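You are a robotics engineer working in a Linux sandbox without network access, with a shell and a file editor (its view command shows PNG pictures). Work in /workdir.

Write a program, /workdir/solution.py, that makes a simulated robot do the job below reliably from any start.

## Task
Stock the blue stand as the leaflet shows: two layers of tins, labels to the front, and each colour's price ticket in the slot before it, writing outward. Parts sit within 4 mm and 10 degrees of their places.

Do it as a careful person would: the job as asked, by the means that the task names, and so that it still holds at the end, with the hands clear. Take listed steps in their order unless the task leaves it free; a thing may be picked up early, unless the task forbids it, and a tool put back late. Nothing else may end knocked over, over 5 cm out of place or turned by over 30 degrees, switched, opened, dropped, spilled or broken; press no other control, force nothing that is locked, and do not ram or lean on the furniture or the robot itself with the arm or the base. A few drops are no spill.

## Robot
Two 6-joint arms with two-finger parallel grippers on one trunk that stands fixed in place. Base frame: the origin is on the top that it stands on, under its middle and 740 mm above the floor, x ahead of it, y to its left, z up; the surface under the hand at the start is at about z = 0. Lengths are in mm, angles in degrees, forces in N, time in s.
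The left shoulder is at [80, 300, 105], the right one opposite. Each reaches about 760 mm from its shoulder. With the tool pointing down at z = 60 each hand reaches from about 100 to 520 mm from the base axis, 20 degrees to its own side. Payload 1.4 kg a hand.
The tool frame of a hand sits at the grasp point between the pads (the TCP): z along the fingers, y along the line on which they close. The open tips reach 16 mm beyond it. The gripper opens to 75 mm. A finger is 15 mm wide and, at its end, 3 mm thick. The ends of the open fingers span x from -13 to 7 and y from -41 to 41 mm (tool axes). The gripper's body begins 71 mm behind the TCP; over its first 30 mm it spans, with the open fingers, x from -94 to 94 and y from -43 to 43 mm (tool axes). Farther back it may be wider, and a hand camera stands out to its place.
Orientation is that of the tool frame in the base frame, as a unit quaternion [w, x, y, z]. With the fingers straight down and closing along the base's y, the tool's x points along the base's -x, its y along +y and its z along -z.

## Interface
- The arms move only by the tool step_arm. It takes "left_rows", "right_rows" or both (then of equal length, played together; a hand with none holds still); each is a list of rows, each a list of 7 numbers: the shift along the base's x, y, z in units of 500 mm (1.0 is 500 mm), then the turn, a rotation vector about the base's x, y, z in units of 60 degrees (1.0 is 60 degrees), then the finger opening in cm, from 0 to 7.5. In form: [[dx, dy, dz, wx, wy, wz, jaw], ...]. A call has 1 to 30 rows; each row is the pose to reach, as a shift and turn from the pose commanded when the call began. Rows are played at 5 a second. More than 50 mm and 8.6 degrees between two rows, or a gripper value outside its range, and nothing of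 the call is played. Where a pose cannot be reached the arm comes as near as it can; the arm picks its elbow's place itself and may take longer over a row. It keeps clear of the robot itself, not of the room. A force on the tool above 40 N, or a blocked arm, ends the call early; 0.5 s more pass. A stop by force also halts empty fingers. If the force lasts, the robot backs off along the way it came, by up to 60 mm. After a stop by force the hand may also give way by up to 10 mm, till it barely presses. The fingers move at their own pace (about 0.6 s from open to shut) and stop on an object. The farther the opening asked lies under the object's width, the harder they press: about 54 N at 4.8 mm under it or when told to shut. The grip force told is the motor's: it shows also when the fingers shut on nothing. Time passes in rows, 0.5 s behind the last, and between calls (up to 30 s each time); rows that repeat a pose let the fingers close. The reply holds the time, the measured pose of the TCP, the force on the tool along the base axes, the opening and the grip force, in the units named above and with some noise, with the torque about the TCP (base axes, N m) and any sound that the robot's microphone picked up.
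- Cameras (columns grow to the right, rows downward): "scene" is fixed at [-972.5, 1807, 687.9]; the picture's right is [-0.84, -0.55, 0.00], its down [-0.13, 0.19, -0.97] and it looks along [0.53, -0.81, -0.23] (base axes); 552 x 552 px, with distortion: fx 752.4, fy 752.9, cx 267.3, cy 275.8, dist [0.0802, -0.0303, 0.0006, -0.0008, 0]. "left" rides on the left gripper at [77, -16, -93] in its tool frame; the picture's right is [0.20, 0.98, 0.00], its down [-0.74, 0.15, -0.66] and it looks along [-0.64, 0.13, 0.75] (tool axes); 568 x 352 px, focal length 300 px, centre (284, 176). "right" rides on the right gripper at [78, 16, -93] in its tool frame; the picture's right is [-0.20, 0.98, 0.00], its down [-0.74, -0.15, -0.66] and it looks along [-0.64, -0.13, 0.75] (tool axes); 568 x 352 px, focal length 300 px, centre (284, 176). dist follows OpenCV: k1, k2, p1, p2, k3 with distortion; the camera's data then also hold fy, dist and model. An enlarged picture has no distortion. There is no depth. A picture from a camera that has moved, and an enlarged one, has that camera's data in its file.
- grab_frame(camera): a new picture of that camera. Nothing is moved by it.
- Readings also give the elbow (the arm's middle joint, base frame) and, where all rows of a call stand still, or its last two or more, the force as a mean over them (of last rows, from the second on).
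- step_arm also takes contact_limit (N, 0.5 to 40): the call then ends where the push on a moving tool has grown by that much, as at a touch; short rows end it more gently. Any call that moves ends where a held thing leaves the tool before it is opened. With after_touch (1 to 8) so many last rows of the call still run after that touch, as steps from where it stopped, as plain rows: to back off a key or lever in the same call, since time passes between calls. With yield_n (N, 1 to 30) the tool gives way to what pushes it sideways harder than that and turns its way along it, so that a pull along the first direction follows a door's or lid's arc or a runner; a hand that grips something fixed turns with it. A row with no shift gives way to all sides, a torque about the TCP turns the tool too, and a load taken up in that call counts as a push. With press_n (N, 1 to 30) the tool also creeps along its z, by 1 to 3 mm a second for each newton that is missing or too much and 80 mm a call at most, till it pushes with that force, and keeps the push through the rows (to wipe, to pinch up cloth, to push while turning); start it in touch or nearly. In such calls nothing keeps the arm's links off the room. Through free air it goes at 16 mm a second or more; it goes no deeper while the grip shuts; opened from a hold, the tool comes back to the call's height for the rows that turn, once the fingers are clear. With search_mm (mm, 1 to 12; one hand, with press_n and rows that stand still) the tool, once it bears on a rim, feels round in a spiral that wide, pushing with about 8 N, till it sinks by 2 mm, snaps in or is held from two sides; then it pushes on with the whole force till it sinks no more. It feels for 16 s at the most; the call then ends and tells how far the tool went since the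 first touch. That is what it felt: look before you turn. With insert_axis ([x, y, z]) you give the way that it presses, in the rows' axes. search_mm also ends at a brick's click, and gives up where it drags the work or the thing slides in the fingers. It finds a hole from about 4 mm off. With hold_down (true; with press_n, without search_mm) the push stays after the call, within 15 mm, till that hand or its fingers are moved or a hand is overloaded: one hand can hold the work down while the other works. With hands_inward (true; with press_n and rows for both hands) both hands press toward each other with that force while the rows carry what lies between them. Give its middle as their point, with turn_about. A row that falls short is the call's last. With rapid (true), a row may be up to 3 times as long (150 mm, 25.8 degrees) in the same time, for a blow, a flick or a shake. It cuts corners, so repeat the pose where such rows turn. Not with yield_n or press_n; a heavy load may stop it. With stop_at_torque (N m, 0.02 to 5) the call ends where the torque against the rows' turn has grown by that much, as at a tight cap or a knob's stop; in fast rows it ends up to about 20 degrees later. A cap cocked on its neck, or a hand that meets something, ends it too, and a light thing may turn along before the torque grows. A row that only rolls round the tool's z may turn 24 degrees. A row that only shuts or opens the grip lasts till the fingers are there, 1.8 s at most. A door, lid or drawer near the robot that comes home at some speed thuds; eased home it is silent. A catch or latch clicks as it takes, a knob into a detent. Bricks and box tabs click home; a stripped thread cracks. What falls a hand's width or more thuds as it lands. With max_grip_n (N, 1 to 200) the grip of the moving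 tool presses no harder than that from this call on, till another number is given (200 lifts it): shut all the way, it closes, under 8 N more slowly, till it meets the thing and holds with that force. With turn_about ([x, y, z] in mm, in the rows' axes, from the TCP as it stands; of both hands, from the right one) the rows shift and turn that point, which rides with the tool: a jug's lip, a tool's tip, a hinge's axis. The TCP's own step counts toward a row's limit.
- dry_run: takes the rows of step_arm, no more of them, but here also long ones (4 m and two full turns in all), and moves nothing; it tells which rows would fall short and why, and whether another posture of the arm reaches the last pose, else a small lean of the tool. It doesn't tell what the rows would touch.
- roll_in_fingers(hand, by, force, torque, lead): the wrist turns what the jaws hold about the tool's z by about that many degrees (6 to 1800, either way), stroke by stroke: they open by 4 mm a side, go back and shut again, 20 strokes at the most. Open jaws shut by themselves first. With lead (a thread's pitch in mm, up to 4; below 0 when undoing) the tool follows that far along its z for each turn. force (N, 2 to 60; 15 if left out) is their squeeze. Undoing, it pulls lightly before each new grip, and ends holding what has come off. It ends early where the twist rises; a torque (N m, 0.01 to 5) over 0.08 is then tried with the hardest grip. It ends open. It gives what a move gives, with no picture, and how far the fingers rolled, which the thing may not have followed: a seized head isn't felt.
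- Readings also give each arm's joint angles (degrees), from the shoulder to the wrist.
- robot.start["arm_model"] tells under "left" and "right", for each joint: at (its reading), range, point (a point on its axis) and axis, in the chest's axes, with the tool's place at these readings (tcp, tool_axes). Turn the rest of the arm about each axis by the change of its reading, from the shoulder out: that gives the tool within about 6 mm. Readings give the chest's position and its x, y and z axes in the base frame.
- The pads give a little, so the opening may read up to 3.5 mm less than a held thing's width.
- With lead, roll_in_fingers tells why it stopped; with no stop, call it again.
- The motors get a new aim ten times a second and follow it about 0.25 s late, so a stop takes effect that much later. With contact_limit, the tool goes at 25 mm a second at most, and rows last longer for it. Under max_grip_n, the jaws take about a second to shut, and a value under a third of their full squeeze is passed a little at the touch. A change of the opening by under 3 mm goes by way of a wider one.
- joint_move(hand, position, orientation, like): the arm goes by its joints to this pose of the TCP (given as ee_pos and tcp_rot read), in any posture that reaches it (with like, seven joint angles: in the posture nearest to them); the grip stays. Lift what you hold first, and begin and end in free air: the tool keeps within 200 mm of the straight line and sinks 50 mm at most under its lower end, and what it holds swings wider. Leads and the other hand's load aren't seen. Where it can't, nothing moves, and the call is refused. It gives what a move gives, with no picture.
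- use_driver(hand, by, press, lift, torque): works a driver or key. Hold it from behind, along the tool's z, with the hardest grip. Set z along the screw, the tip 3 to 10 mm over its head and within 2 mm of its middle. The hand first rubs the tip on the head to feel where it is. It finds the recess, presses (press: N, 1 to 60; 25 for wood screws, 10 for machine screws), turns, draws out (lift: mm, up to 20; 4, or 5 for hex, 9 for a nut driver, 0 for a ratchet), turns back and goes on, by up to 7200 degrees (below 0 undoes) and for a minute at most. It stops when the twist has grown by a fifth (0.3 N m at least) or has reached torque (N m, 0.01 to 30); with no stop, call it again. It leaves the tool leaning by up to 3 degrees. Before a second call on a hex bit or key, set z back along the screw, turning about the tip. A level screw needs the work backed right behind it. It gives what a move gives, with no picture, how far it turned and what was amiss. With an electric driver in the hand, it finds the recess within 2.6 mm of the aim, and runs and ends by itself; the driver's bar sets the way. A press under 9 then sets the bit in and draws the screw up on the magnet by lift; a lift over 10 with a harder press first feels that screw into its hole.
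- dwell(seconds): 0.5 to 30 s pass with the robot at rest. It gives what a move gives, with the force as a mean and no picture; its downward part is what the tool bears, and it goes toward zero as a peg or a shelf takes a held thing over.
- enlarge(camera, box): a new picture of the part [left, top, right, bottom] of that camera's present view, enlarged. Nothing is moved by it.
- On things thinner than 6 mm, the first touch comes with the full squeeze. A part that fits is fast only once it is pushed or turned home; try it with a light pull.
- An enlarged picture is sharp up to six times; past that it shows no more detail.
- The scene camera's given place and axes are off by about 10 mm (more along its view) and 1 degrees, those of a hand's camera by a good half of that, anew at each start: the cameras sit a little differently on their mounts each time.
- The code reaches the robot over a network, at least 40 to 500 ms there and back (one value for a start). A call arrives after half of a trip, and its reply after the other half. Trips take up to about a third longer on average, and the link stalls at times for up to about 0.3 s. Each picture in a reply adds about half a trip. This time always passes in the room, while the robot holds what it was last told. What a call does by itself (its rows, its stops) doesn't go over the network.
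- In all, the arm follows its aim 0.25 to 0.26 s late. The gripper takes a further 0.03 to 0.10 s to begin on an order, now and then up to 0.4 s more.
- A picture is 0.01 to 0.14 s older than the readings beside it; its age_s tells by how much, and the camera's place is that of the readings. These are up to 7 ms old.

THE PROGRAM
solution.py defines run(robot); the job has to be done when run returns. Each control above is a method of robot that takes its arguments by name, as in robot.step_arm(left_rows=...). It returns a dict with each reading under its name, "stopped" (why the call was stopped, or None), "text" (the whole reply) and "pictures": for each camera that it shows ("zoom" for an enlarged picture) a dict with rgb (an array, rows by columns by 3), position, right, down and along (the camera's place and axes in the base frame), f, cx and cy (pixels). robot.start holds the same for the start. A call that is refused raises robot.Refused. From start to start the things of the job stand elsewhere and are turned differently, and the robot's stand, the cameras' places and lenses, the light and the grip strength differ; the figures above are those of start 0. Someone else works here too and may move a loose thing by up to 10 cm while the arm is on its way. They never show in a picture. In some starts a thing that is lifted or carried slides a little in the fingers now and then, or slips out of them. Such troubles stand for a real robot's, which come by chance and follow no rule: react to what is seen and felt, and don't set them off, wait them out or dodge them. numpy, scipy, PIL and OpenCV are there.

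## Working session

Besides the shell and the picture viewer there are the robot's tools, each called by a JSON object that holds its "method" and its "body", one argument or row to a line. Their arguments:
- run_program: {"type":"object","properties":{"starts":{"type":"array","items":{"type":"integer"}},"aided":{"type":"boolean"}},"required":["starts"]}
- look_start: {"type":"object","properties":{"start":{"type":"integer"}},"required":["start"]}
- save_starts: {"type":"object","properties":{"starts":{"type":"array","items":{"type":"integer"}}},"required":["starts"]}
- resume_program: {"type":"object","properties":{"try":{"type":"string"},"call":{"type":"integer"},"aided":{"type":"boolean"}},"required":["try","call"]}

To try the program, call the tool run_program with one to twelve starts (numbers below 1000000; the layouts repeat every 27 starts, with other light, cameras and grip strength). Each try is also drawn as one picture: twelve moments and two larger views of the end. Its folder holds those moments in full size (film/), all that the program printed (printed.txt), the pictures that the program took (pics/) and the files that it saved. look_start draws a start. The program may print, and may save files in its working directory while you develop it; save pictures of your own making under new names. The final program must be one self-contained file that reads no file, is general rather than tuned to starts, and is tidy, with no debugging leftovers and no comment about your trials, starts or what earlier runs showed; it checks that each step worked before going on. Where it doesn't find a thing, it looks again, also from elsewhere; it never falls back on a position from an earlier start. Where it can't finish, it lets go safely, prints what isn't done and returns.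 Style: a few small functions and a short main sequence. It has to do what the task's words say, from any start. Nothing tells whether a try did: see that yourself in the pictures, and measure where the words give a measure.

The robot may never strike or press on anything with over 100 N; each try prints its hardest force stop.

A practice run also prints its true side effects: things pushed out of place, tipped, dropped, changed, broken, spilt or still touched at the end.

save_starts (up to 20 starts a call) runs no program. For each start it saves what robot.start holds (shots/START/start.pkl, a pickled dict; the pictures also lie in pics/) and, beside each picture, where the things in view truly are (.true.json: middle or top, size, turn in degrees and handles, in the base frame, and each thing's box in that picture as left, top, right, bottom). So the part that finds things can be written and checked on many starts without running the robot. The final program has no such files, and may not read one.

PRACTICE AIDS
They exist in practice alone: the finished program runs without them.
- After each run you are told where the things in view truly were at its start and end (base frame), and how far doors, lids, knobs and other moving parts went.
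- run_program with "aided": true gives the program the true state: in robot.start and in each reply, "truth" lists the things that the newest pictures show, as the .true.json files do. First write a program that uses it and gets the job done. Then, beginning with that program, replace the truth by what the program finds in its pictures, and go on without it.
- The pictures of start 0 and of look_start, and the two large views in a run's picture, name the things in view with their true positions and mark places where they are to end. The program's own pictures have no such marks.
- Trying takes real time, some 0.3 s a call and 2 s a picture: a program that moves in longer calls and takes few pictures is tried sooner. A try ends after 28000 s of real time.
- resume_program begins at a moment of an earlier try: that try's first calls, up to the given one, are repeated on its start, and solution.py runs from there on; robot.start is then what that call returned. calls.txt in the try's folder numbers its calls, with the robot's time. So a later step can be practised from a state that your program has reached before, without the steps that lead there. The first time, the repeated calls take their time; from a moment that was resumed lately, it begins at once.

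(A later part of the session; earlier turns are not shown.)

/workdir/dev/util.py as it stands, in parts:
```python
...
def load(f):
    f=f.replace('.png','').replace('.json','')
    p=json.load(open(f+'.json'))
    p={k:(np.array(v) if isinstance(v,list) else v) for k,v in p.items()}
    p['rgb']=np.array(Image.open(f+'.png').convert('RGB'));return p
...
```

```bash
cd /workdir; cat dev/vis0.py; cat dev/util.py; cat dev/tile.py; cat dev/cal.py
```

```text
from util import *
from kin import *
from scipy.ndimage import gaussian_filter1d
def inv(T): return pose(T[:3,:3].T,-T[:3,:3].T@T[:3,3])
def apply(T,X): return np.asarray(X)@T[:3,:3].T+T[:3,3]
def twist(v): return pose(rot(v[3:]),v[:3])
class Pic:
    def __init__(s,p):
        s.rgb=p['rgb'].astype(np.float32);s.f=p['f'];s.c=np.array([p['cx'],p['cy']]);s.read=cam_pose(p)
        s.blue=s.rgb[...,2]-s.rgb[...,0];s.grey=s.rgb.mean(2);s.size=np.array(s.grey.shape[::-1])
    def pix(s,P): return P[...,:2]/np.maximum(P[...,2:],1)*s.f+s.c-OFF
    def rays(s,uv): return np.concatenate([(uv+OFF-s.c)/s.f,np.ones_like(uv[...,:1])],-1)
    def inside(s,uv,m=2): return ((uv>=m)&(uv<=s.size-1-m)).all(-1)
OFF=0.5
def sample(im,uv):
    sh=uv.shape[:-1]; u=uv.reshape(-1,sh[-1],2).astype(np.float32)
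    return cv2.remap(im,u,None,cv2.INTER_LINEAR,borderMode=cv2.BORDER_REPLICATE).reshape(sh+im.shape[2:])
def prism(prof,y0,y1):
    P=np.array(prof,float);Q=np.roll(P,-1,0);n=(Q-P)[:,::-1]*[1,-1];n/=np.linalg.norm(n,axis=1)[:,None]
    n*=np.sign(((P-P.mean(0))*n).sum(1))[:,None]
    planes=np.array([[a,0,b,a*x+b*z] for (a,b),(x,z) in zip(n,P)]+[[0,-1,0,-y0],[0,1,0,y1]])
    E=[([x,y0,z],[x,y1,z]) for x,z in P]+[([a[0],y,a[1]],[b[0],y,b[1]]) for y in (y0,y1) for a,b in zip(P,Q)]
    return planes,np.array(E)
def hit(planes,o,D):
    k=D@planes[:,:3].T;t=(planes[:,3]-planes[:,:3]@o)/np.where(np.abs(k)<1e-9,1e-9,k)
    a=np.where(k<0,t,0).max(-1);b=np.where(k>=0,t,1e9).min(-1)
    return np.where(a<b,a,np.inf)
G0=dict(rf=-81,rb=-63,rh=21,L=242,si=30,st=33,so=38,sh=22,si2=30,st2=33,so2=38,sh2=22,wi=226.3,wo=241.7,wf=-60,wh=38,wk=17,wkh=48,wk2=51.4,wh2=84,wb=64.8,cf=60.5,cb=76,c0=85.5,c1=98,cr=2,cL=241.4,sf=-74.5,sb=-70,sl=34.8,r0=0)
def stand(g):
    g=type('G',(),g);F=18
    parts=[prism([(g.rf,g.r0),(g.rf,g.rh),(g.rb,g.rh),(g.rb,F)],-g.L,g.L),
     prism([(-g.so,F),(-g.so,g.sh),(-g.st,g.sh),(-g.si,F)],-g.wi,g.wi),
     prism([(g.so2,F),(g.so2,g.sh2),(g.st2,g.sh2),(g.si2,F)],-g.wi,g.wi),
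     prism([(g.cf+g.cr,g.c0),(g.cf,g.c0+g.cr),(g.cf,g.c1-g.cr),(g.cf+g.cr,g.c1),(g.cb-g.cr,g.c1),(g.cb,g.c1-g.cr),(g.cb,g.c0)],-g.cL,g.cL)]
    for y0,y1 in ((g.wi,g.wo),(-g.wo,-g.wi)):
        parts+=[prism([(g.wf,F),(g.wf,g.wh),(g.wk,g.wkh),(g.wb,g.wkh),(g.wb,F)],y0,y1),prism([(g.wk,g.wkh),(g.wk2,g.wh2),(g.wb,g.wh2),(g.wb,g.wkh)],y0,y1)]
    slots=[]
    for y in (-168,-56,56,168):
        c=[[g.sf,y-g.sl,g.rh],[g.sf,y+g.sl,g.rh],[g.sb,y+g.sl,g.rh],[g.sb,y-g.sl,g.rh]]
        slots+=[(c[i],c[(i+1)%4]) for i in range(4)]
    return [p for p,e in parts],np.vstack([e for p,e in parts]),np.array(slots,float)
def samples(E,ref,step):
    X=[];T=[];I=[]
    for i,((a,b),(ra,rb)) in enumerate(zip(E,ref)):
        l=np.linalg.norm(rb-ra);n=max(int(l/step),1) if l>8 else 1
        f=(np.arange(n)+.5)/n;X.append(a+f[:,None]*(b-a));T.append(np.tile((b-a)/np.linalg.norm(b-a),(n,1)));I+=[i]*n
    return np.vstack(X),np.vstack(T),np.array(I)
def stand_points(g):
    P,E,S=stand(g);_,E0,S0=stand(G0)
    X,T,I=samples(E,E0,6);X2,T2,I2=samples(S,S0,10)
    ends=I2%2==1
    X2=np.vstack([X2,X2[ends]+T2[ends]*1.3,X2[ends]-T2[ends]*1.3]);T2=np.vstack([T2,T2[ends],T2[ends]]);I2=np.r_[I2,I2[ends],I2[ends]]
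    return P,np.vstack([X,X2]),np.vstack([T,T2]),np.r_[I,1000+I2]
def normals(pic,M,X,T):
    uv=pic.pix(apply(M,X));t=pic.pix(apply(M,X+.5*T))-uv;t/=np.linalg.norm(t,axis=1)[:,None]+1e-9
    return uv,t[:,::-1]*[1,-1]
def visible(pic,C,P,X,T,I,occ=()):
    M=inv(C);uv,n=normals(pic,M,X,T);z=apply(M,X)[:,2]
    ok=pic.inside(uv)&(z>20)
    def first(uv,parts): 
        D=pic.rays(uv)@C[:3,:3].T
        return np.min([hit(p,C[:3,3],D) for p in parts],0)
    a,b=first(uv+1.5*n,P),first(uv-1.5*n,P)
    slot=I>=1000
    sil=(np.isinf(a)!=np.isinf(b))&(np.abs(np.minimum(a,b)-z)<.06*z)&(np.isinf(first(uv+.1*n,P))|np.isinf(first(uv-.1*n,P)))
    sign=np.where(np.isinf(a),-1,1)
    sc=X.copy();sc[:,0]=-72;sc[:,1]=np.round((X[:,1]-56)/112)*112+56
    sin=np.sign(((uv-pic.pix(apply(M,sc)))*n).sum(1))
    ok&=np.where(slot,first(uv,P)>z-2,sil)
    if len(occ): ok&=(first(uv+4*n,occ)>z)&(first(uv-4*n,occ)>z)
    return ok,np.where(slot,sin,sign)
def search(pic,M,X,T,I,sign,r):
    uv,n=normals(pic,M,X,T);n=n*sign[:,None];s=np.arange(-r-3,r+3.1,.5)
    L=uv[:,None]+s[:,None]*n[:,None];t=n[:,None,::-1]*[1,-1];slot=I>=1000
    B=sum(sample(pic.blue,L+k*t) for k in (-1,0,1))/3;Y=sum(sample(pic.grey,L+k*t) for k in (-.5,0,.5))/3
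    d=gaussian_filter1d(np.where(slot[:,None],Y,B),1.4,axis=1,order=1)*2
    lo,hi=np.roll(B,6,1),np.roll(B,-6,1);Ylo=np.roll(Y,6,1)
    good=np.where(slot[:,None],hi>8,(lo<-4)&(hi>0))&pic.inside(L,1)
    peak=(d>np.roll(d,1,1))&(d>=np.roll(d,-1,1))&good&(np.abs(s)<=r)&(d>3)
    k=np.where(peak,np.minimum(d,20)*(1-.5*np.abs(s)/r),0).argmax(1);i=np.arange(len(k));ok=peak[i,k]
    a,b,c=d[i,k-1],d[i,k],d[i,(k+1)%len(s)];off=s[k]+.25*(a-c)/np.minimum(a-2*b+c,-1e-6)
    return ok,uv+n*off[:,None],n
def jac(pic,M,X,n):
    P=apply(M,X);z=P[:,2:];g=pic.f/z*np.c_[n,-(n*P[:,:2]).sum(1,keepdims=True)/z]
    return np.c_[g,np.cross(P,g)]
def coarse(pic,C,pts,sp=10,sr=4,occ=(),seed=0):
    P,X,T,I=pts;rng=np.random.default_rng(seed);M=inv(C)
    mu=np.zeros(6);S=np.diag(np.r_[[sp]*3,[np.radians(sr)]*3]**2)
    cls=np.tanh((pic.blue-np.median(pic.blue)-25)/15);dark=(pic.grey<.45*np.percentile(pic.grey,80))&(np.abs(pic.blue)<15)
    cls[dark]=0;S0=np.linalg.inv(S)
    for it,bl in enumerate((6,6,5,4,3,3,2,2,1.5,1.5)):
        Mi=twist(mu)@M;ok,sign=visible(pic,inv(Mi),P,X,T,I,occ);ok&=I<1000
        if ok.sum()<10: break
        uv,n=normals(pic,Mi,X[ok],T[ok]);n=n*sign[ok,None]
        g=cv2.GaussianBlur(cls,(0,0),bl);V=rng.multivariate_normal(mu,S,1500)
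        Q=apply(M,X[ok])@Rot.from_rotvec(V[:,3:]).as_matrix().transpose(0,2,1)+V[:,None,:3]
        u=pic.pix(Q);sc=((sample(g,u+n*(bl+1))-sample(g,u-n*(bl+1)))*pic.inside(u)).mean(1)-.003*((V@S0)*V).sum(1)
        E=V[np.argsort(-sc)[:40]];mu=E.mean(0);S=np.cov(E.T)*1.3+S*.05
    return inv(twist(mu)@M)
def refine(pic,C,pts,occ=(),rs=(6,4,3,2,2),prior=(10,3)):
    P,X,T,I=pts;M=inv(C);W=np.diag(1/np.r_[[prior[0]]*3,[np.radians(prior[1])]*3]**2);tot=np.zeros(6)
    for r in rs:
        vis,sign=visible(pic,inv(M),P,X,T,I,occ);idx=np.nonzero(vis)[0]
        if len(idx)<10: return None
        ok,tg,n=search(pic,M,X[idx],T[idx],I[idx],sign[idx],r);idx,tg,n=idx[ok],tg[ok],n[ok]
        for _ in range(3):
            e=((tg-pic.pix(apply(M,X[idx])))*n).sum(1);J=jac(pic,M,X[idx],n);w=1/(1+(e/(.25*r))**2)
            H=J.T@(J*w[:,None]);d=np.linalg.solve(H+W,J.T@(w*e)-W@tot);tot+=d;M=twist(d)@M
    return dict(C=inv(M),idx=idx,tg=tg,n=n,e=e,H=H,nvis=vis.sum(),vis=vis)
def overlay(pic,r,pts,k=2):
    im=cv2.resize(pic.rgb.astype(np.uint8),None,fx=k,fy=k,interpolation=cv2.INTER_CUBIC)
    uv=pic.pix(apply(inv(r['C']),pts[1]))
    for i in np.nonzero(r['vis'])[0]: cv2.circle(im,tuple(np.round(((uv[i]+.5)*k-.5)*8).astype(int)),9,(0,255,0) if i in r['idx'] else (255,0,0),-1,cv2.LINE_AA,3)
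    return im
import json,glob,numpy as np,cv2,sys,os,pickle
from PIL import Image
sys.path.insert(0,'/workdir/dev')
from tile import tile
np.set_printoptions(precision=2,suppress=True,linewidth=200)
def load(f):
    f=f.replace('.png','').replace('.json','')
    p=json.load(open(f+'.json'))
    p={k:(np.array(v) if isinstance(v,list) else v) for k,v in p.items()}
    p['rgb']=np.array(Image.open(f+'.png').convert('RGB'));return p
def proj(p,X):
    d=np.array(X,float)-p['position'];z=d@p['along']
    return np.stack([p['cx']+p['f']*(d@p['right'])/z,p['cy']+p['f']*(d@p['down'])/z],-1)
def ray(p,u,v):
    return p['along']+(u-p['cx'])/p['f']*p['right']+(v-p['cy'])/p['f']*p['down']
def onz(p,u,v,z):
    d=ray(p,u,v);return p['position']+d*(z-p['position'][2])/d[2]
def tri(obs):
    A=np.zeros((3,3));b=np.zeros(3)
    for p,u,v in obs:
        d=ray(p,u,v);d/=np.linalg.norm(d);M=np.eye(3)-np.outer(d,d);A+=M;b+=M@p['position']
    return np.linalg.solve(A,b)
def save(im,f): Image.fromarray(np.ascontiguousarray(im)).save(f)
import sys,numpy as np,cv2
from PIL import Image
def tile(files,out,cols=3,scale=1.0,label=True,rot=False):
    ims=[np.array(Image.open(f).convert('RGB')) if isinstance(f,str) else f for f in files]
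    if rot: ims=[i[::-1,::-1] for i in ims]
    ims=[cv2.resize(i,None,fx=scale,fy=scale,interpolation=cv2.INTER_AREA if scale<1 else cv2.INTER_CUBIC) for i in ims]
    h=max(i.shape[0] for i in ims); w=max(i.shape[1] for i in ims)
    rows=(len(ims)+cols-1)//cols
    M=np.zeros((rows*h,cols*w,3),np.uint8)
    for k,i in enumerate(ims):
        if i.ndim==2: i=np.dstack([i]*3)
        i=np.ascontiguousarray(i)
        if label: cv2.putText(i,files[k].split('/')[-1][:-4] if isinstance(files[k],str) else str(k),(3,14),0,.5,(255,0,255),1)
        M[k//cols*h:k//cols*h+i.shape[0],k%cols*w:k%cols*w+i.shape[1]]=i
    Image.fromarray(M).save(out)
if __name__=='__main__':
    tile(sys.argv[4:],sys.argv[1],int(sys.argv[2]),abs(float(sys.argv[3])),rot=sys.argv[3].startswith('-'))
from vis0 import *
from scipy.optimize import least_squares
Cs,groups=pickle.load(open('dev/Cs.pkl','rb'));st=pickle.load(open('shots/4/start.pkl','rb'))
k=Kin(st,'left');TC=inv(quat_pose(st['left_ee_pos'],st['left_tcp_rot']))@cam_pose(st['pictures']['left'])
D=[]
for C,g in zip(Cs,groups):
    if 'left' in g[0]:
        R=cam_pose(load('runs/'+g[0]));T=R@inv(TC)
        best=min((k.ik(T,q0) for q0 in (None,np.radians([-30,-20,110,70,50,90]),np.radians([30,-20,110,70,50,90]))),key=lambda a:a[1]);D.append((C,best[0]))
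def res(x,flex):
    S=pose(rot([0,0,x[2]/300]),[306+x[0],-45+x[1],0]);out=[]
    for C,q in D:
        F,P,A=k.chain(q)
        tq=np.array([np.cross(P[5]-P[i],[0,0,-1])@A[i] for i in range(6)])/300
        d=inv(S@C)@k.fk(q+x[3:9]/100+flex*tq*x[15:21]/100)@TC@twist(x[9:15]*[1,1,1,.01,.01,.01])
        out.append(np.r_[d[:3,3],np.degrees(rotvec(d[:3,:3]))*4])
    return np.array(out)
for flex in (0,1):
    r=least_squares(lambda x:np.r_[res(x,flex).ravel(),x[3:9]/3,x[9:12]/4,x[12:15]/1,x[15:]/3],np.zeros(21))
    print(r.x);print(res(r.x,flex)/[1,1,1,4,4,4])
```

View /workdir/start0/pics/000_scene.png

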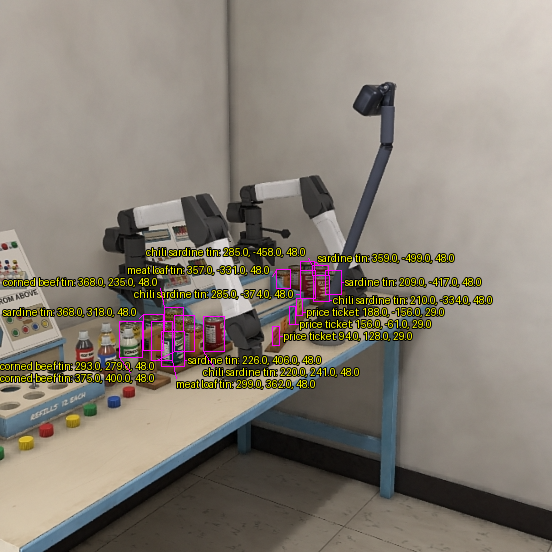

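```bash
cd /workdir; ls runs; for d in runs/*; do echo $d $(ls $d/pics 2>/dev/null | wc -l); done; cat dev/e3.py; cat dev/e4.py; ls shots/4 shots/4/pics; python3 -c "
import pickle,numpy as np
s=pickle.load(open('shots/4/start.pkl','rb'));print(s.keys());print(s['arm_model'])"
```

```text
002_start1
004_start10
004_start4
005_start4
006_start4
007_start4
008_start13
008_start23
008_start4
runs/002_start1 6
runs/004_start10 20
runs/004_start4 20
runs/005_start4 42
runs/006_start4 58
runs/007_start4 72
runs/008_start13 10
runs/008_start23 10
runs/008_start4 10
def proj(p, X):
    d=np.array(X)-p['position']
    z=d@p['along']
    return np.array([p['cx']+p['f']*(d@p['right'])/z, p['cy']+p['f']*(d@p['down'])/z])
def zoom(robot,X,r):
    p=robot.start['pictures']['scene']
    c=proj(p,X); s=r*p['f']/np.linalg.norm(np.array(X)-p['position'])
    box=[int(max(0,c[0]-s)),int(max(0,c[1]-s)),int(min(551,c[0]+s)),int(min(551,c[1]+s))]
    return robot.enlarge(camera='scene',box=box)
def snap(robot,A,tag):
    o=robot.grab_frame(camera=A.h)
    t=o.get('truth',[])
    if isinstance(t,dict): t=t['things']
    t=sorted(t,key=lambda a:np.linalg.norm(np.array(a['centre'])-A.T[:3,3]))[:1]
    print(tag,A.T[:3,3],A.T[:3,2],A.o[A.h+'_finger_gap'],A.o[A.h+'_gripper_force'],A.o[A.h+'_ft_force'],t)
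def run(robot):
    L=Arm(robot,'left');R=Arm(robot,'right')
    for A in (L,R):
        T=pose(tool_rot(0,25),A.T[:3,3]+[-30,0,70]);o=A.line(T)
    A=L
    for (x,y,az),tilt,(px,py,pz) in (((322,266,-97),20,(308,-1,14)),((397,391,-84),20,(308,55,14)),((398,225,-125),15,(308,55,102))):
        Rm=tool_rot(az,tilt)
        A.jmove(pose(Rm,[x,y,150]));snap(robot,A,'above')
        A.line(pose(Rm,[x,y,110]));snap(robot,A,'near')
        A.line(pose(Rm,[x,y,72]),step=10);A.line(pose(Rm,[x,y,72]));snap(robot,A,'around')
        A.jaw=0;A.play([A.T]*3);snap(robot,A,'shut')
        A.line(pose(Rm,[x,y,185]));snap(robot,A,'lifted')
        Rm=tool_rot(-90,tilt)
        A.jmove(pose(Rm,[px,py+10,max(185,pz+68+25)]));snap(robot,A,'carried')
        A.line(pose(Rm,[px,py+10,pz+68+15]));snap(robot,A,'hover')
        zoom(robot,[px,py,pz+50],120)
        o=A.line(pose(Rm,[px,py+3,pz+68-10]),step=4,contact_limit=6);print(o['text']);snap(robot,A,'down')
        A.jaw=7.5;A.play([A.T]*3);snap(robot,A,'open')
        A.line(pose(Rm,A.T[:3,3]+[0,10,40]));snap(robot,A,'away')
import pickle
def proj(p, X):
    d=np.array(X)-p['position']
    z=d@p['along']
    return np.array([p['cx']+p['f']*(d@p['right'])/z, p['cy']+p['f']*(d@p['down'])/z])
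def zoom(robot,X,r):
    p=robot.start['pictures']['scene']
    c=proj(p,X); s=r*p['f']/np.linalg.norm(np.array(X)-p['position'])
    box=[int(max(0,c[0]-s)),int(max(0,c[1]-s)),int(min(551,c[0]+s)),int(min(551,c[1]+s))]
    return robot.enlarge(camera='scene',box=box)
LOG=[]
def cmd(A,Ts,tag=''):
    for i in range(0,len(Ts),30):
        rows=[[*((T[:3,3]-A.cmd[:3,3])/500),*(np.degrees(rotvec(T[:3,:3]@A.cmd[:3,:3].T))/60),A.jaw] for T in Ts[i:i+30]]
        o=A.r.step_arm(**{A.h+'_rows':[[float(x) for x in r] for r in rows]});A.take(o);A.cmd=Ts[i:i+30][-1]
        if o['stopped']: print(o['stopped'])
    LOG.append((tag,A.cmd,A.T,A.q,o[A.h+'_ft_force'],o['t']))
def go(A,T,tag='',step=30):
    d=T[:3,3]-A.cmd[:3,3];w=rotvec(T[:3,:3]@A.cmd[:3,:3].T)
    n=int(max(np.linalg.norm(d)/step,np.degrees(np.linalg.norm(w))/6))+1
    cmd(A,[pose(rot(w*f)@A.cmd[:3,:3],A.cmd[:3,3]+d*f) for f in np.arange(1,n+1)/n],tag)
def run(robot):
    A=Arm(robot,'left');A.cmd=A.T.copy();rng=np.random.default_rng(0)
    go(A,pose(tool_rot(0,25),A.T[:3,3]+[-30,0,70]))
    go(A,pose(tool_rot(-80,22),[290,60,190]))
    B=pose(tool_rot(-80,22),[290,30,120]);go(A,B,'arrive')
    for i in range(3): cmd(A,[B]*3,'wait')
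    for ax in range(3):
        for s in [1,2,3,4,5,6,5,4,3,2,1,0]:
            T=B.copy();T[ax,3]+=s;go(A,T,'ax%d'%ax)
    for i in range(30):
        T=pose(rot(rng.normal(0,.015,3))@B[:3,:3],B[:3,3]+rng.normal(0,6,3));go(A,T,'rand')
        if i%3==0: cmd(A,[T]*3,'wait')
    pickle.dump(LOG,open('log.pkl','wb'))
    go(A,pose(tool_rot(-80,22),[250,60,220]))
    cam=robot.start['pictures']['scene']['position'];p=np.array([230,60,250.]);v=(p-cam)/np.linalg.norm(p-cam)
    z=np.cross(v,[1,0,0]);z*=-np.sign(z[1])/np.linalg.norm(z);print(z)
    for roll in (0,90):
        x=v;Rm=rot(z*np.radians(roll))@np.array([x,np.cross(z,x),z]).T
        A.jmove(pose(Rm,p));print(A.err(pose(Rm,p)),np.degrees(A.q));zoom(robot,p-z*90,160);print('T',A.T.tolist())
shots/4:
pics
start.pkl

shots/4/pics:
000_left.json
000_left.png
000_left.true.json
000_right.json
000_right.png
000_right.true.json
000_scene.json
000_scene.png
000_scene.true.json
dict_keys(['stopped', 'text', 't', 'left_ee_pos', 'left_tcp_rot', 'left_ft_force', 'left_wrist_torque', 'left_finger_gap', 'left_gripper_force', 'left_joint angles', 'left_elbow', 'right_ee_pos', 'right_tcp_rot', 'right_ft_force', 'right_wrist_torque', 'right_finger_gap', 'right_gripper_force', 'right_joint angles', 'right_elbow', 'chest position', 'chest axes', 'pictures', 'arm_model'])
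{'left': {'at': [0.46, 25.58, 0.0, 76.3, 78.65, 89.74, 0.35], 'range': [[-148.0, 173.0], [-88.0, 118.0], [0.0, 0.0], [2.0, 175.0], [-88.0, 88.0], [2.0, 178.0], [-118.0, 118.0]], 'point': [[60.0, 300.0, -40.9], [80.0, 299.8, 0.0], [80.0, 299.8, 0.0], [194.0, 298.9, 238.2], [446.1, 296.9, 246.5], [484.9, 296.6, 172.1], [445.1, 296.7, 137.2]], 'axis': [[0.0, 0.0, -1.0], [0.008, 1.0, 0.0], [0.0, 0.0, 0.0], [0.008, 1.0, 0.0], [0.008, 1.0, 0.0], [0.9999, -0.008, -0.0092], [0.0092, 0.0045, 0.9999]], 'slides': [False, False, False, False, False, False, False], 'tcp': [399.9, 296.2, 6.6], 'tool_axes': [[-1.0, 0.002, 0.0092], [0.0019, 1.0, -0.0045], [-0.0092, -0.0045, -0.9999]]}, 'right': {'at': [0.4, 26.52, 0.0, 73.52, 81.58, 89.68, 0.37], 'range': [[-148.0, 173.0], [-88.0, 118.0], [0.0, 0.0], [2.0, 175.0], [-88.0, 88.0], [2.0, 178.0], [-118.0, 118.0]], 'point': [[60.0, -300.0, -40.9], [80.0, -299.8, 0.0], [80.0, -299.8, 0.0], [197.9, -299.0, 236.3], [449.6, -297.3, 252.6], [487.0, -297.0, 177.6], [446.5, -297.1, 143.4]], 'axis': [[0.0, 0.0, 1.0], [-0.0069, 1.0, 0.0], [0.0, 0.0, 0.0], [-0.0069, 1.0, 0.0], [-0.0069, 1.0, 0.0], [-0.9996, -0.0069, 0.0282], [-0.0282, 0.0054, -0.9996]], 'slides': [False, False, False, False, False, False, False], 'tcp': [398.8, -296.4, 13.7], 'tool_axes': [[-0.9996, -0.0004, 0.0282], [-0.0002, 1.0, 0.0054], [-0.0282, 0.0054, -0.9996]]}}
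```

```bash
cd /workdir; ls runs/006_start4/pics | grep png | tr '\n' ' '; echo; ls runs/007_start4/pics | grep png| tr '\n' ' '; echo; ls runs/005_start4/pics | grep png| tr '\n' ' '; python3 dev/tile.py dev/a.png 3 -1 $(ls runs/006_start4/pics/*left.png | head -12)
```

```text
000_left.png 000_right.png 000_scene.png 006_zoom.png 007_zoom.png 008_zoom.png 009_zoom.png 010_zoom.png 011_zoom.png 012_zoom.png 013_zoom.png 014_zoom.png 015_zoom.png 017_zoom.png 020_left.png 021_zoom.png 022_zoom.png 023_zoom.png 024_zoom.png 026_left.png 027_zoom.png 028_zoom.png 029_zoom.png 030_zoom.png 033_left.png 034_zoom.png 035_zoom.png 036_zoom.png 037_zoom.png 
000_left.png 000_right.png 000_scene.png 005_left.png 007_left.png 010_left.png 012_left.png 015_left.png 018_left.png 020_left.png 021_zoom.png 023_left.png 025_left.png 028_left.png 030_left.png 033_left.png 036_left.png 038_left.png 041_left.png 043_left.png 046_left.png 047_zoom.png 049_left.png 051_left.png 053_left.png 056_left.png 058_left.png 061_left.png 064_left.png 066_left.png 069_left.png 071_left.png 072_zoom.png 074_left.png 076_left.png 079_left.png 
000_left.png 000_right.png 000_scene.png 002_zoom.png 004_zoom.png 007_left.png 009_left.png 012_left.png 014_left.png 017_left.png 019_left.png 022_left.png 023_zoom.png 026_right.png 028_right.png 031_right.png 033_right.png 036_right.png 038_right.png 041_right.png 042_zoom.png 
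```

View /workdir/dev/a.png

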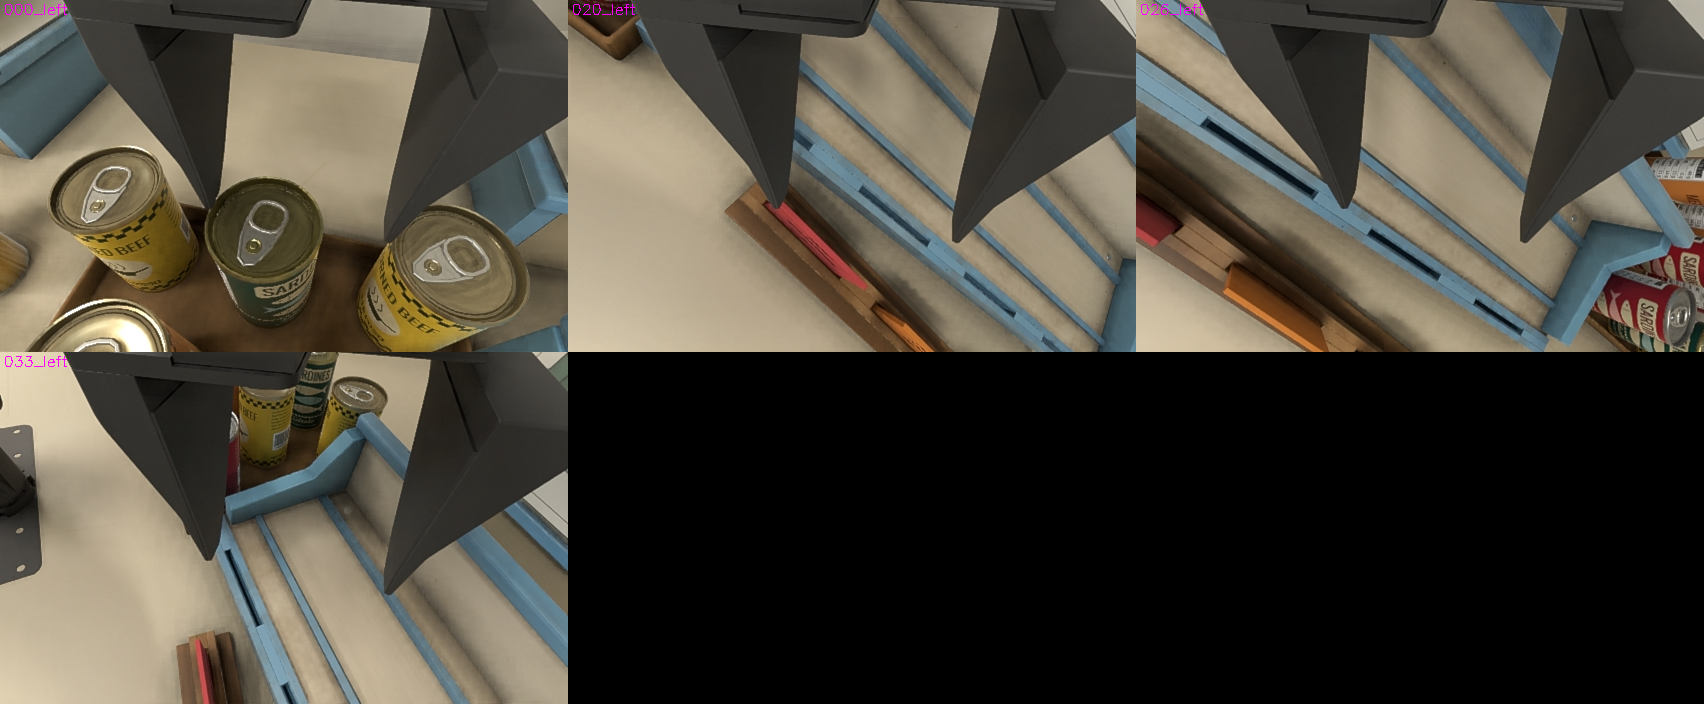

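```bash
cd /workdir; python3 dev/tile.py dev/a.png 3 -1 $(ls runs/007_start4/pics/*left.png | sed -n '2,16p'); python3 dev/tile.py dev/b.png 3 1 runs/008_start4/pics/*zoom.png runs/008_start13/pics/*zoom.png runs/008_start23/pics/*zoom.png
```

```text
(no output)
```

View /workdir/dev/a.png

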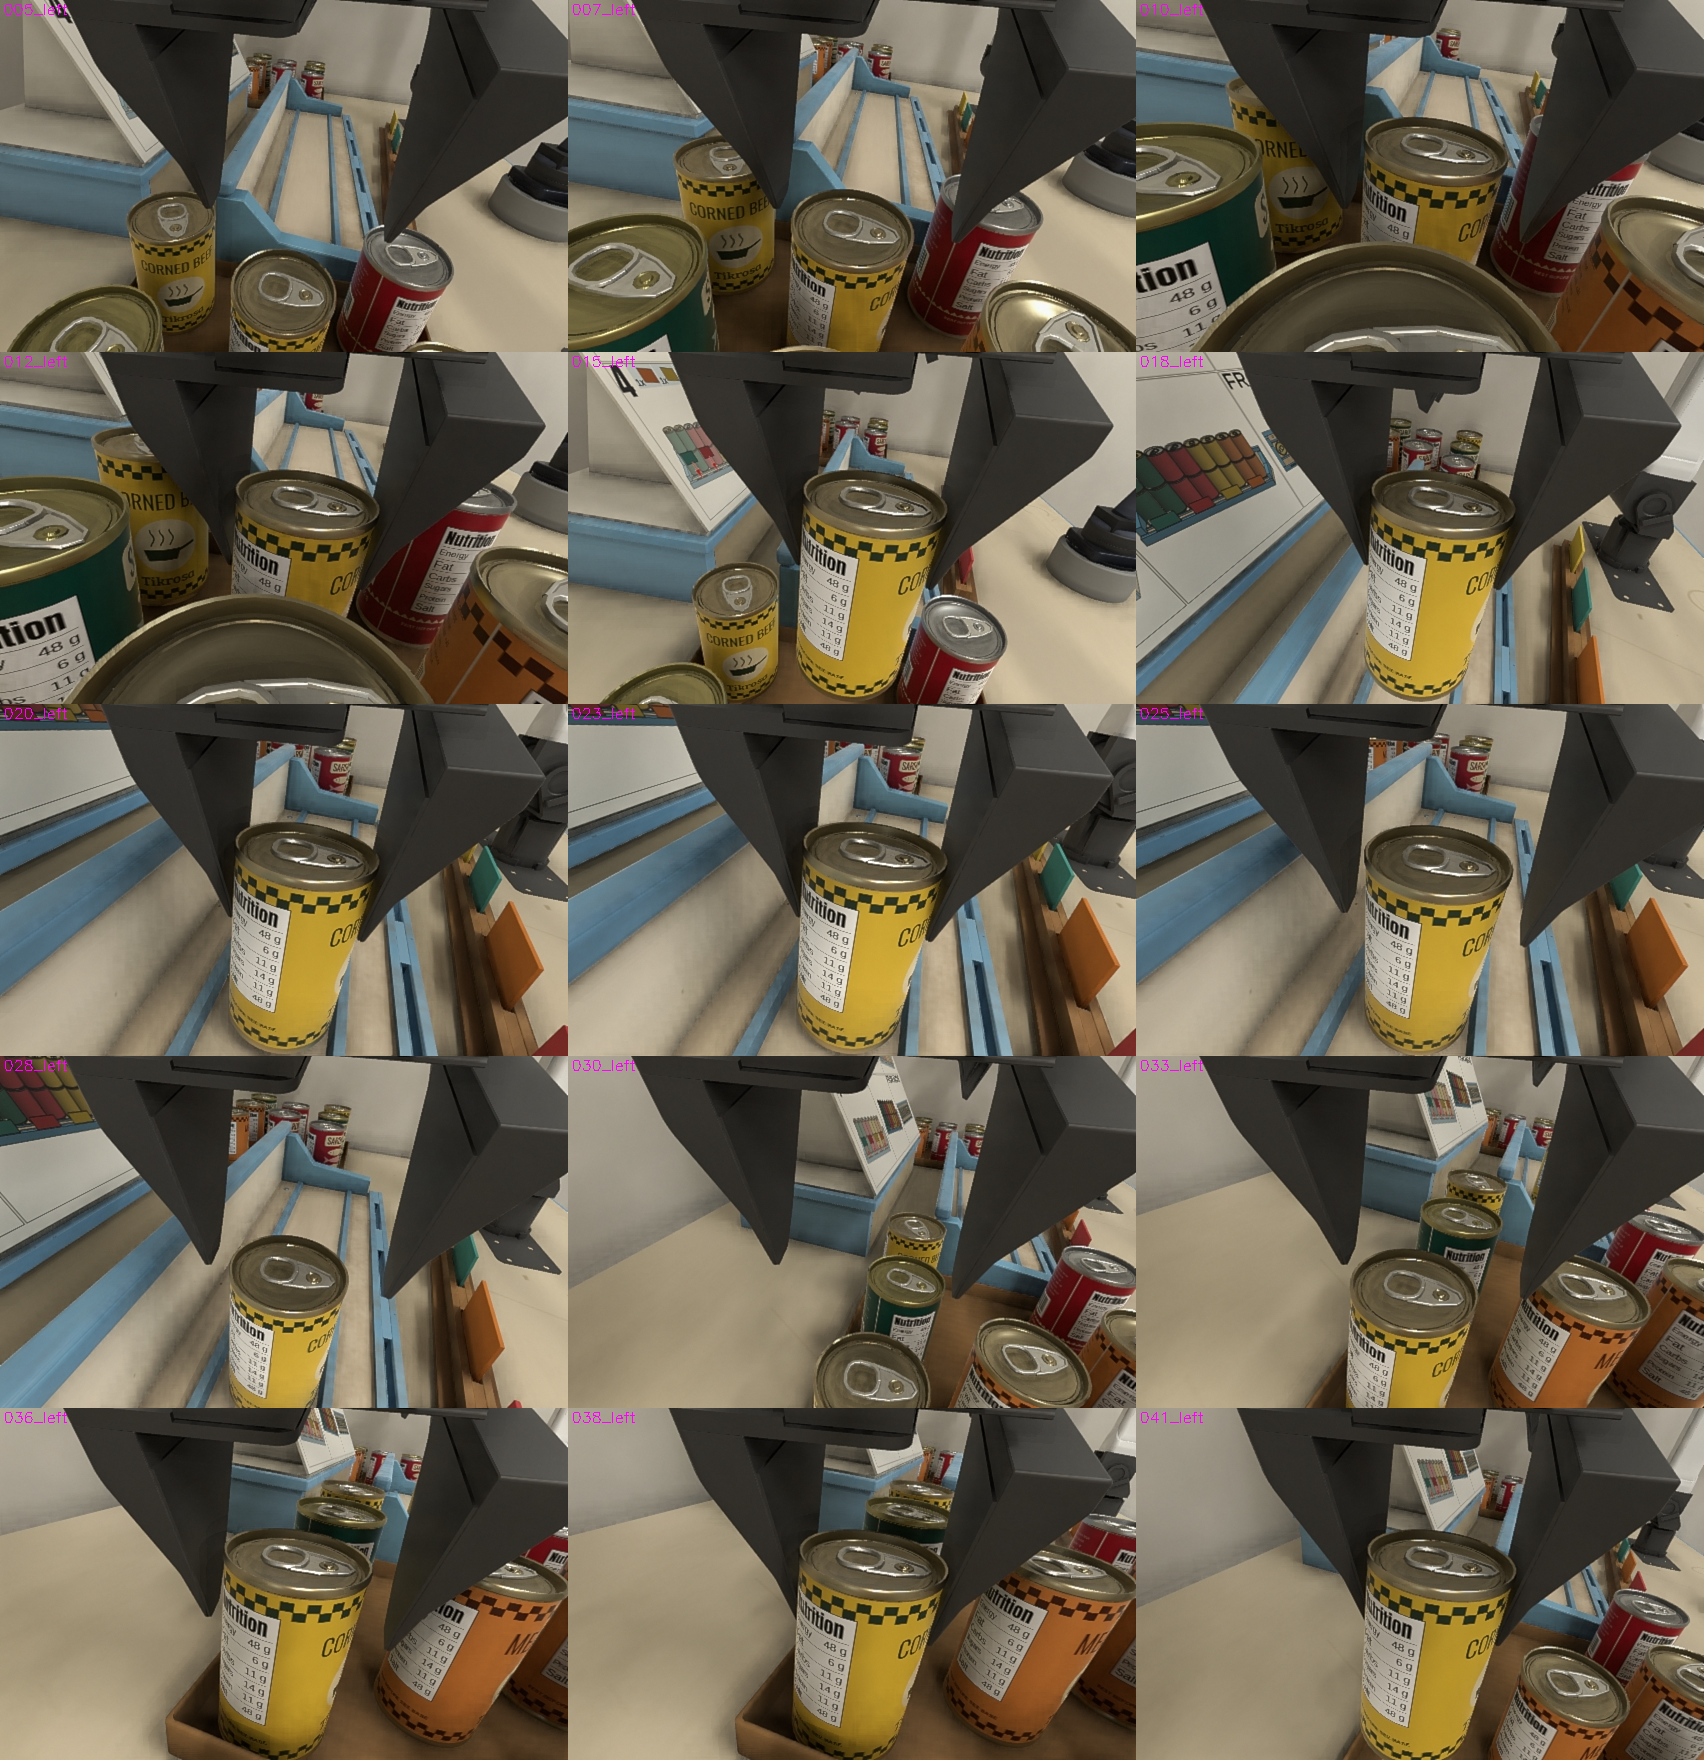

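View /workdir/dev/b.png

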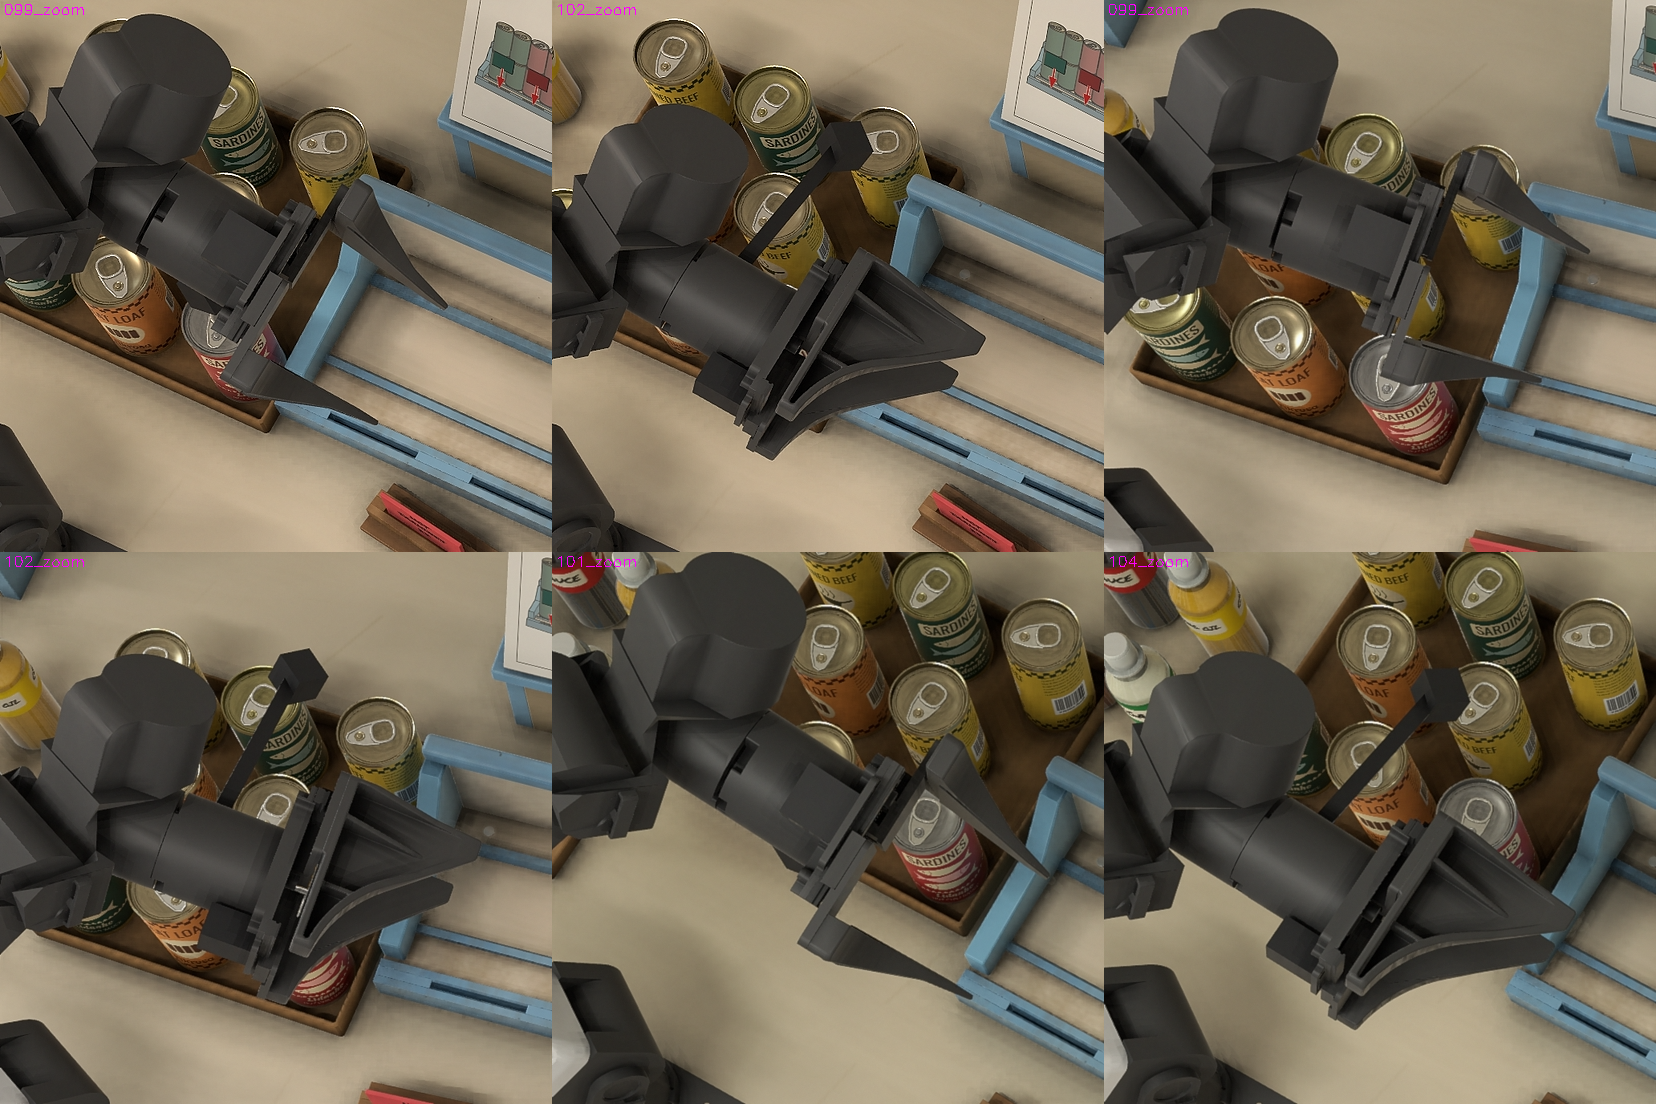

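```bash
mkdir -p /workdir/src; cd /workdir; cat > dev/t2.py <<'E'
import pickle,numpy as np,glob
np.set_printoptions(precision=2,suppress=True,linewidth=200)
for f in sorted(glob.glob('shots/*/start.pkl'))[:27:3]:
    s=pickle.load(open(f,'rb'))
    for h in ('left','right'):
        m=s['arm_model'][h];P=np.array(m['point']);A=np.array(m['axis']);R=np.array(m['tool_axes']).T
        W=P[6]+A[6]*((P[5]-P[6])@A[6])
        up=P[3]-P[1];fo=P[4]-P[3]
        ang=lambda v:np.degrees(np.arctan2(np.hypot(v[0],v[1]),v[2]))
        p=s['pictures'][h]
        print(f,h,P[0],s['chest position'],'%.1f %.1f %.1f'%(np.linalg.norm(up),np.linalg.norm(fo),np.linalg.norm(W-P[4])),R.T@(m['tcp']-W),'%.2f %.2f'%(ang(up)-m['at'][1],ang(fo)-ang(up)-m['at'][3]),p['f'],p['rgb'].shape,p['cx'],p['cy'])
E
python3 dev/t2.py; grep -h "^T " runs/008_start*/printed.txt | head; cat runs/008_start4/pics/099_zoom.json; cat shots/4/pics/000_left.true.json | head -50
```

```text
shots/0/start.pkl left [ 60.  300.  -40.9] [0.1, 0.0, 105.1] 264.1 252.2 74.0 [ 44.02  -0.06 166.35] -0.00 -13.75 300.4 (352, 568, 3) 284.0 176.0
shots/0/start.pkl right [  60.  -300.   -40.9] [0.1, 0.0, 105.1] 264.0 252.2 74.0 [ 43.96  -0.03 166.32] -0.00 -13.75 300.4 (352, 568, 3) 284.0 176.0
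shots/11/start.pkl left [ 60.  300.  -40.9] [0.1, -0.1, 105.0] 264.0 252.3 74.1 [ 43.98   0.03 166.28] -0.00 -13.76 300.4 (352, 568, 3) 284.0 176.0
shots/11/start.pkl right [  60.  -300.   -40.9] [0.1, -0.1, 105.0] 264.1 252.2 74.1 [ 43.98  -0.04 166.21] -0.00 -13.75 300.4 (352, 568, 3) 284.0 176.0
shots/14/start.pkl left [ 60.  300.  -40.9] [0.1, -0.1, 104.9] 264.0 252.2 74.0 [ 43.96   0.01 166.29] -0.01 -13.77 300.4 (352, 568, 3) 284.0 176.0
shots/14/start.pkl right [  60.  -300.   -40.9] [0.1, -0.1, 104.9] 264.0 252.3 74.0 [ 43.94   0.   166.27] -0.01 -13.75 300.4 (352, 568, 3) 284.0 176.0
shots/17/start.pkl left [ 60.  300.  -40.9] [0.1, 0.0, 105.0] 264.0 252.2 74.0 [ 43.99  -0.08 166.31] 0.01 -13.77 300.4 (352, 568, 3) 284.0 176.0
shots/17/start.pkl right [  60.  -300.   -40.9] [0.1, 0.0, 105.0] 264.0 252.3 74.0 [ 43.97  -0.01 166.32] 0.02 -13.79 300.4 (352, 568, 3) 284.0 176.0
shots/2/start.pkl left [ 60.  300.  -40.9] [-0.2, 0.0, 105.0] 264.0 252.2 74.0 [ 43.97  -0.03 166.32] 0.01 -13.77 300.4 (352, 568, 3) 284.0 176.0
shots/2/start.pkl right [  60.  -300.   -40.9] [-0.2, 0.0, 105.0] 264.0 252.2 74.0 [ 44.01   0.01 166.29] 0.01 -13.77 300.4 (352, 568, 3) 284.0 176.0
shots/22/start.pkl left [ 60.  300.  -40.9] [-0.0, 0.1, 105.0] 264.0 252.2 74.1 [ 44.01  -0.08 166.27] -0.00 -13.78 300.4 (352, 568, 3) 284.0 176.0
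shots/22/start.pkl right [  60.  -300.   -40.9] [-0.0, 0.1, 105.0] 264.1 252.2 74.0 [ 44.06  -0.02 166.33] -0.01 -13.76 300.4 (352, 568, 3) 284.0 176.0
shots/25/start.pkl left [ 60.  300.  -40.9] [0.0, 0.2, 105.0] 264.1 252.2 73.9 [ 44.07  -0.   166.35] -0.01 -13.73 300.4 (352, 568, 3) 284.0 176.0
shots/25/start.pkl right [  60.  -300.   -40.9] [0.0, 0.2, 105.0] 264.1 252.2 74.1 [ 44.02   0.05 166.25] -0.00 -13.76 300.4 (352, 568, 3) 284.0 176.0
shots/34/start.pkl left [ 60.  300.  -40.9] [0.0, -0.0, 105.1] 264.0 252.2 74.0 [ 44.03   0.03 166.22] -0.00 -13.77 300.4 (352, 568, 3) 284.0 176.0
shots/34/start.pkl right [  60.  -300.   -40.9] [0.0, -0.0, 105.1] 264.0 252.3 73.9 [ 44.     0.02 166.34] -0.01 -13.74 300.4 (352, 568, 3) 284.0 176.0
shots/6/start.pkl left [ 60.  300.  -40.9] [-0.1, -0.0, 104.9] 264.0 252.3 74.1 [ 43.99   0.04 166.26] -0.01 -13.76 300.4 (352, 568, 3) 284.0 176.0
shots/6/start.pkl right [  60.  -300.   -40.9] [-0.1, -0.0, 104.9] 264.0 252.3 74.0 [ 44.04   0.01 166.33] -0.00 -13.76 300.4 (352, 568, 3) 284.0 176.0
T [[0.35044174505799586, 0.9365835315202149, 0.001368139550234071, 229.0], [0.28795737165190854, -0.1063548481945159, -0.9517190753456852, 62.1], [-0.8912189043282414, 0.33391605943806263, -0.306967310665688, 249.9], [0.0, 0.0, 0.0, 1.0]]
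T [[0.9999599921984788, 0.007945549382129515, -0.0041088012162371675, 231.0], [-0.001480288656287976, -0.30601467286120804, -0.9520256450007754, 64.3], [-0.008821720235445913, 0.9519936387595582, -0.30599066818029524, 235.7], [0.0, 0.0, 0.0, 1.0]]
T [[0.21889053973256334, 0.9757299317510564, 0.006167000945846823, 231.2], [0.3332340160893936, -0.06881285231792447, -0.9403296665940117, 60.1], [-0.9170834324839376, 0.2078843227397162, -0.340208886160442, 251.6], [0.0, 0.0, 0.0, 1.0]]
T [[1.0, 0.0, 0.0, 229.4], [0.0, -0.3385839845801297, -0.94093617497992, 62.7], [0.0, 0.94093617497992, -0.3385839845801297, 243.0], [0.0, 0.0, 0.0, 1.0]]
T [[0.27307041520239494, 0.9619940127554341, 0.00026031498112727425, 228.3], [0.3050711360746503, -0.08634047197108496, -0.948407573163528, 59.6], [-0.9123399313168934, 0.2590614643718901, -0.3170536348982268, 252.7], [0.0, 0.0, 0.0, 1.0]]
T [[0.9998300052698365, -0.018373430423656863, 0.0015419521994818174, 230.1], [-0.0043338656501648466, -0.3154732203301699, -0.9489245833379163, 63.1], [0.017921444435222506, 0.948756588545755, -0.3154992195241949, 239.7], [0.0, 0.0, 0.0, 1.0]]
{"position": [-52.1, -247.8, 1175.9], "right": [0.4197, -0.9077, 0.0], "down": [-0.8651, -0.4, -0.3027], "along": [0.2748, 0.127, -0.9531], "f": 1771.2, "cx": 700.9, "cy": 509.0, "age_s": 0.043}{"time_s": 0.0, "things": [{"name": "sardine tin", "centre": [323.0, -421.0, 48.0], "size": [54.0, 54.0, 88.0], "yaw": -126.0, "tilt": 0, "foot_top_z": [4.0, 91.0]}, {"name": "sardine tin", "centre": [249.0, 390.0, 48.0], "size": [54.0, 54.0, 88.0], "yaw": -65.0, "tilt": 0, "foot_top_z": [4.0, 91.0]}, {"name": "sardine tin", "centre": [470.0, -507.0, 48.0], "size": [54.0, 54.0, 88.0], "yaw": -112.0, "tilt": 0, "foot_top_z": [4.0, 91.0]}, {"name": "sardine tin", "centre": [395.0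, 309.0, 48.0], "size": [54.0, 54.0, 88.0], "yaw": -29.0, "tilt": 0, "foot_top_z": [4.0, 91.0], "box": [244, 23, 363, 176]}, {"name": "price ticket", "centre": [161.0, -147.0, 29.0], "size": [66.0, 3.0, 46.0], "yaw": -99.0, "tilt": 0, "foot_top_z": [6.0, 52.0]}, {"name": "chili sardine tin", "centre": [399.0, -380.0, 48.0], "size": [54.0, 54.0, 88.0], "yaw": -113.0, "tilt": 0, "foot_top_z": [4.0, 91.0]}, {"name": "chili sardine tin", "centre": [325.0, -338.0, 48.0], "size": [54.0, 54.0, 88.0], "yaw": -118.0, "tilt": 0, "foot_top_z": [4.0, 91.0]}, {"name": "chili sardine tin", "centre": [397.0, -464.0, 48.0], "size": [54.0, 54.0, 88.0], "yaw": -21.0, "tilt": 0, "foot_top_z": [4.0, 91.0]}, {"name": "chili sardine tin", "centre": [249.0, 225.0, 48.0], "size": [54.0, 54.0, 88.0], "yaw": -43.0, "tilt": 0, "foot_top_z": [4.0, 91.0]}, {"name": "price ticket", "centre": [191.0, 50.0, 29.0], "size": [66.0, 3.0, 46.0], "yaw": -99.0, "tilt": 0, "foot_top_z": [6.0, 52.0]}, {"name": "corned beef tin", "centre": [398.0, 225.0, 48.0], "size": [54.0, 54.0, 88.0], "yaw": -149.0, "tilt": 0, "foot_top_z": [4.0, 91.0], "box": [38, 0, 212, 149]}, {"name": "corned beef tin", "centre": [322.0, -503.0, 48.0], "size": [54.0, 54.0, 88.0], "yaw": -111.0, "tilt": 0, "foot_top_z": [4.0, 91.0]}, {"name": "corned beef tin", "centre": [322.0, 266.0, 48.0], "size": [54.0, 54.0, 88.0], "yaw": -97.0, "tilt": 0, "foot_top_z": [4.0, 91.0]}, {"name": "corned beef tin", "centre": [397.0, 391.0, 48.0], "size": [54.0, 54.0, 88.0], "yaw": -84.0, "tilt": 0, "foot_top_z": [4.0, 91.0], "box": [369, 59, 521, 206]}, {"name": "price ticket", "centre": [146.0, -245.0, 29.0], "size": [66.0, 3.0, 46.0], "yaw": -99.0, "tilt": 0, "foot_top_z": [6.0, 52.0]}, {"name": "meat loaf tin", "centre": [473.0, -339.0, 48.0], "size":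 [54.0, 54.0, 88.0], "yaw": -57.0, "tilt": 0, "foot_top_z": [4.0, 91.0]}]}
```

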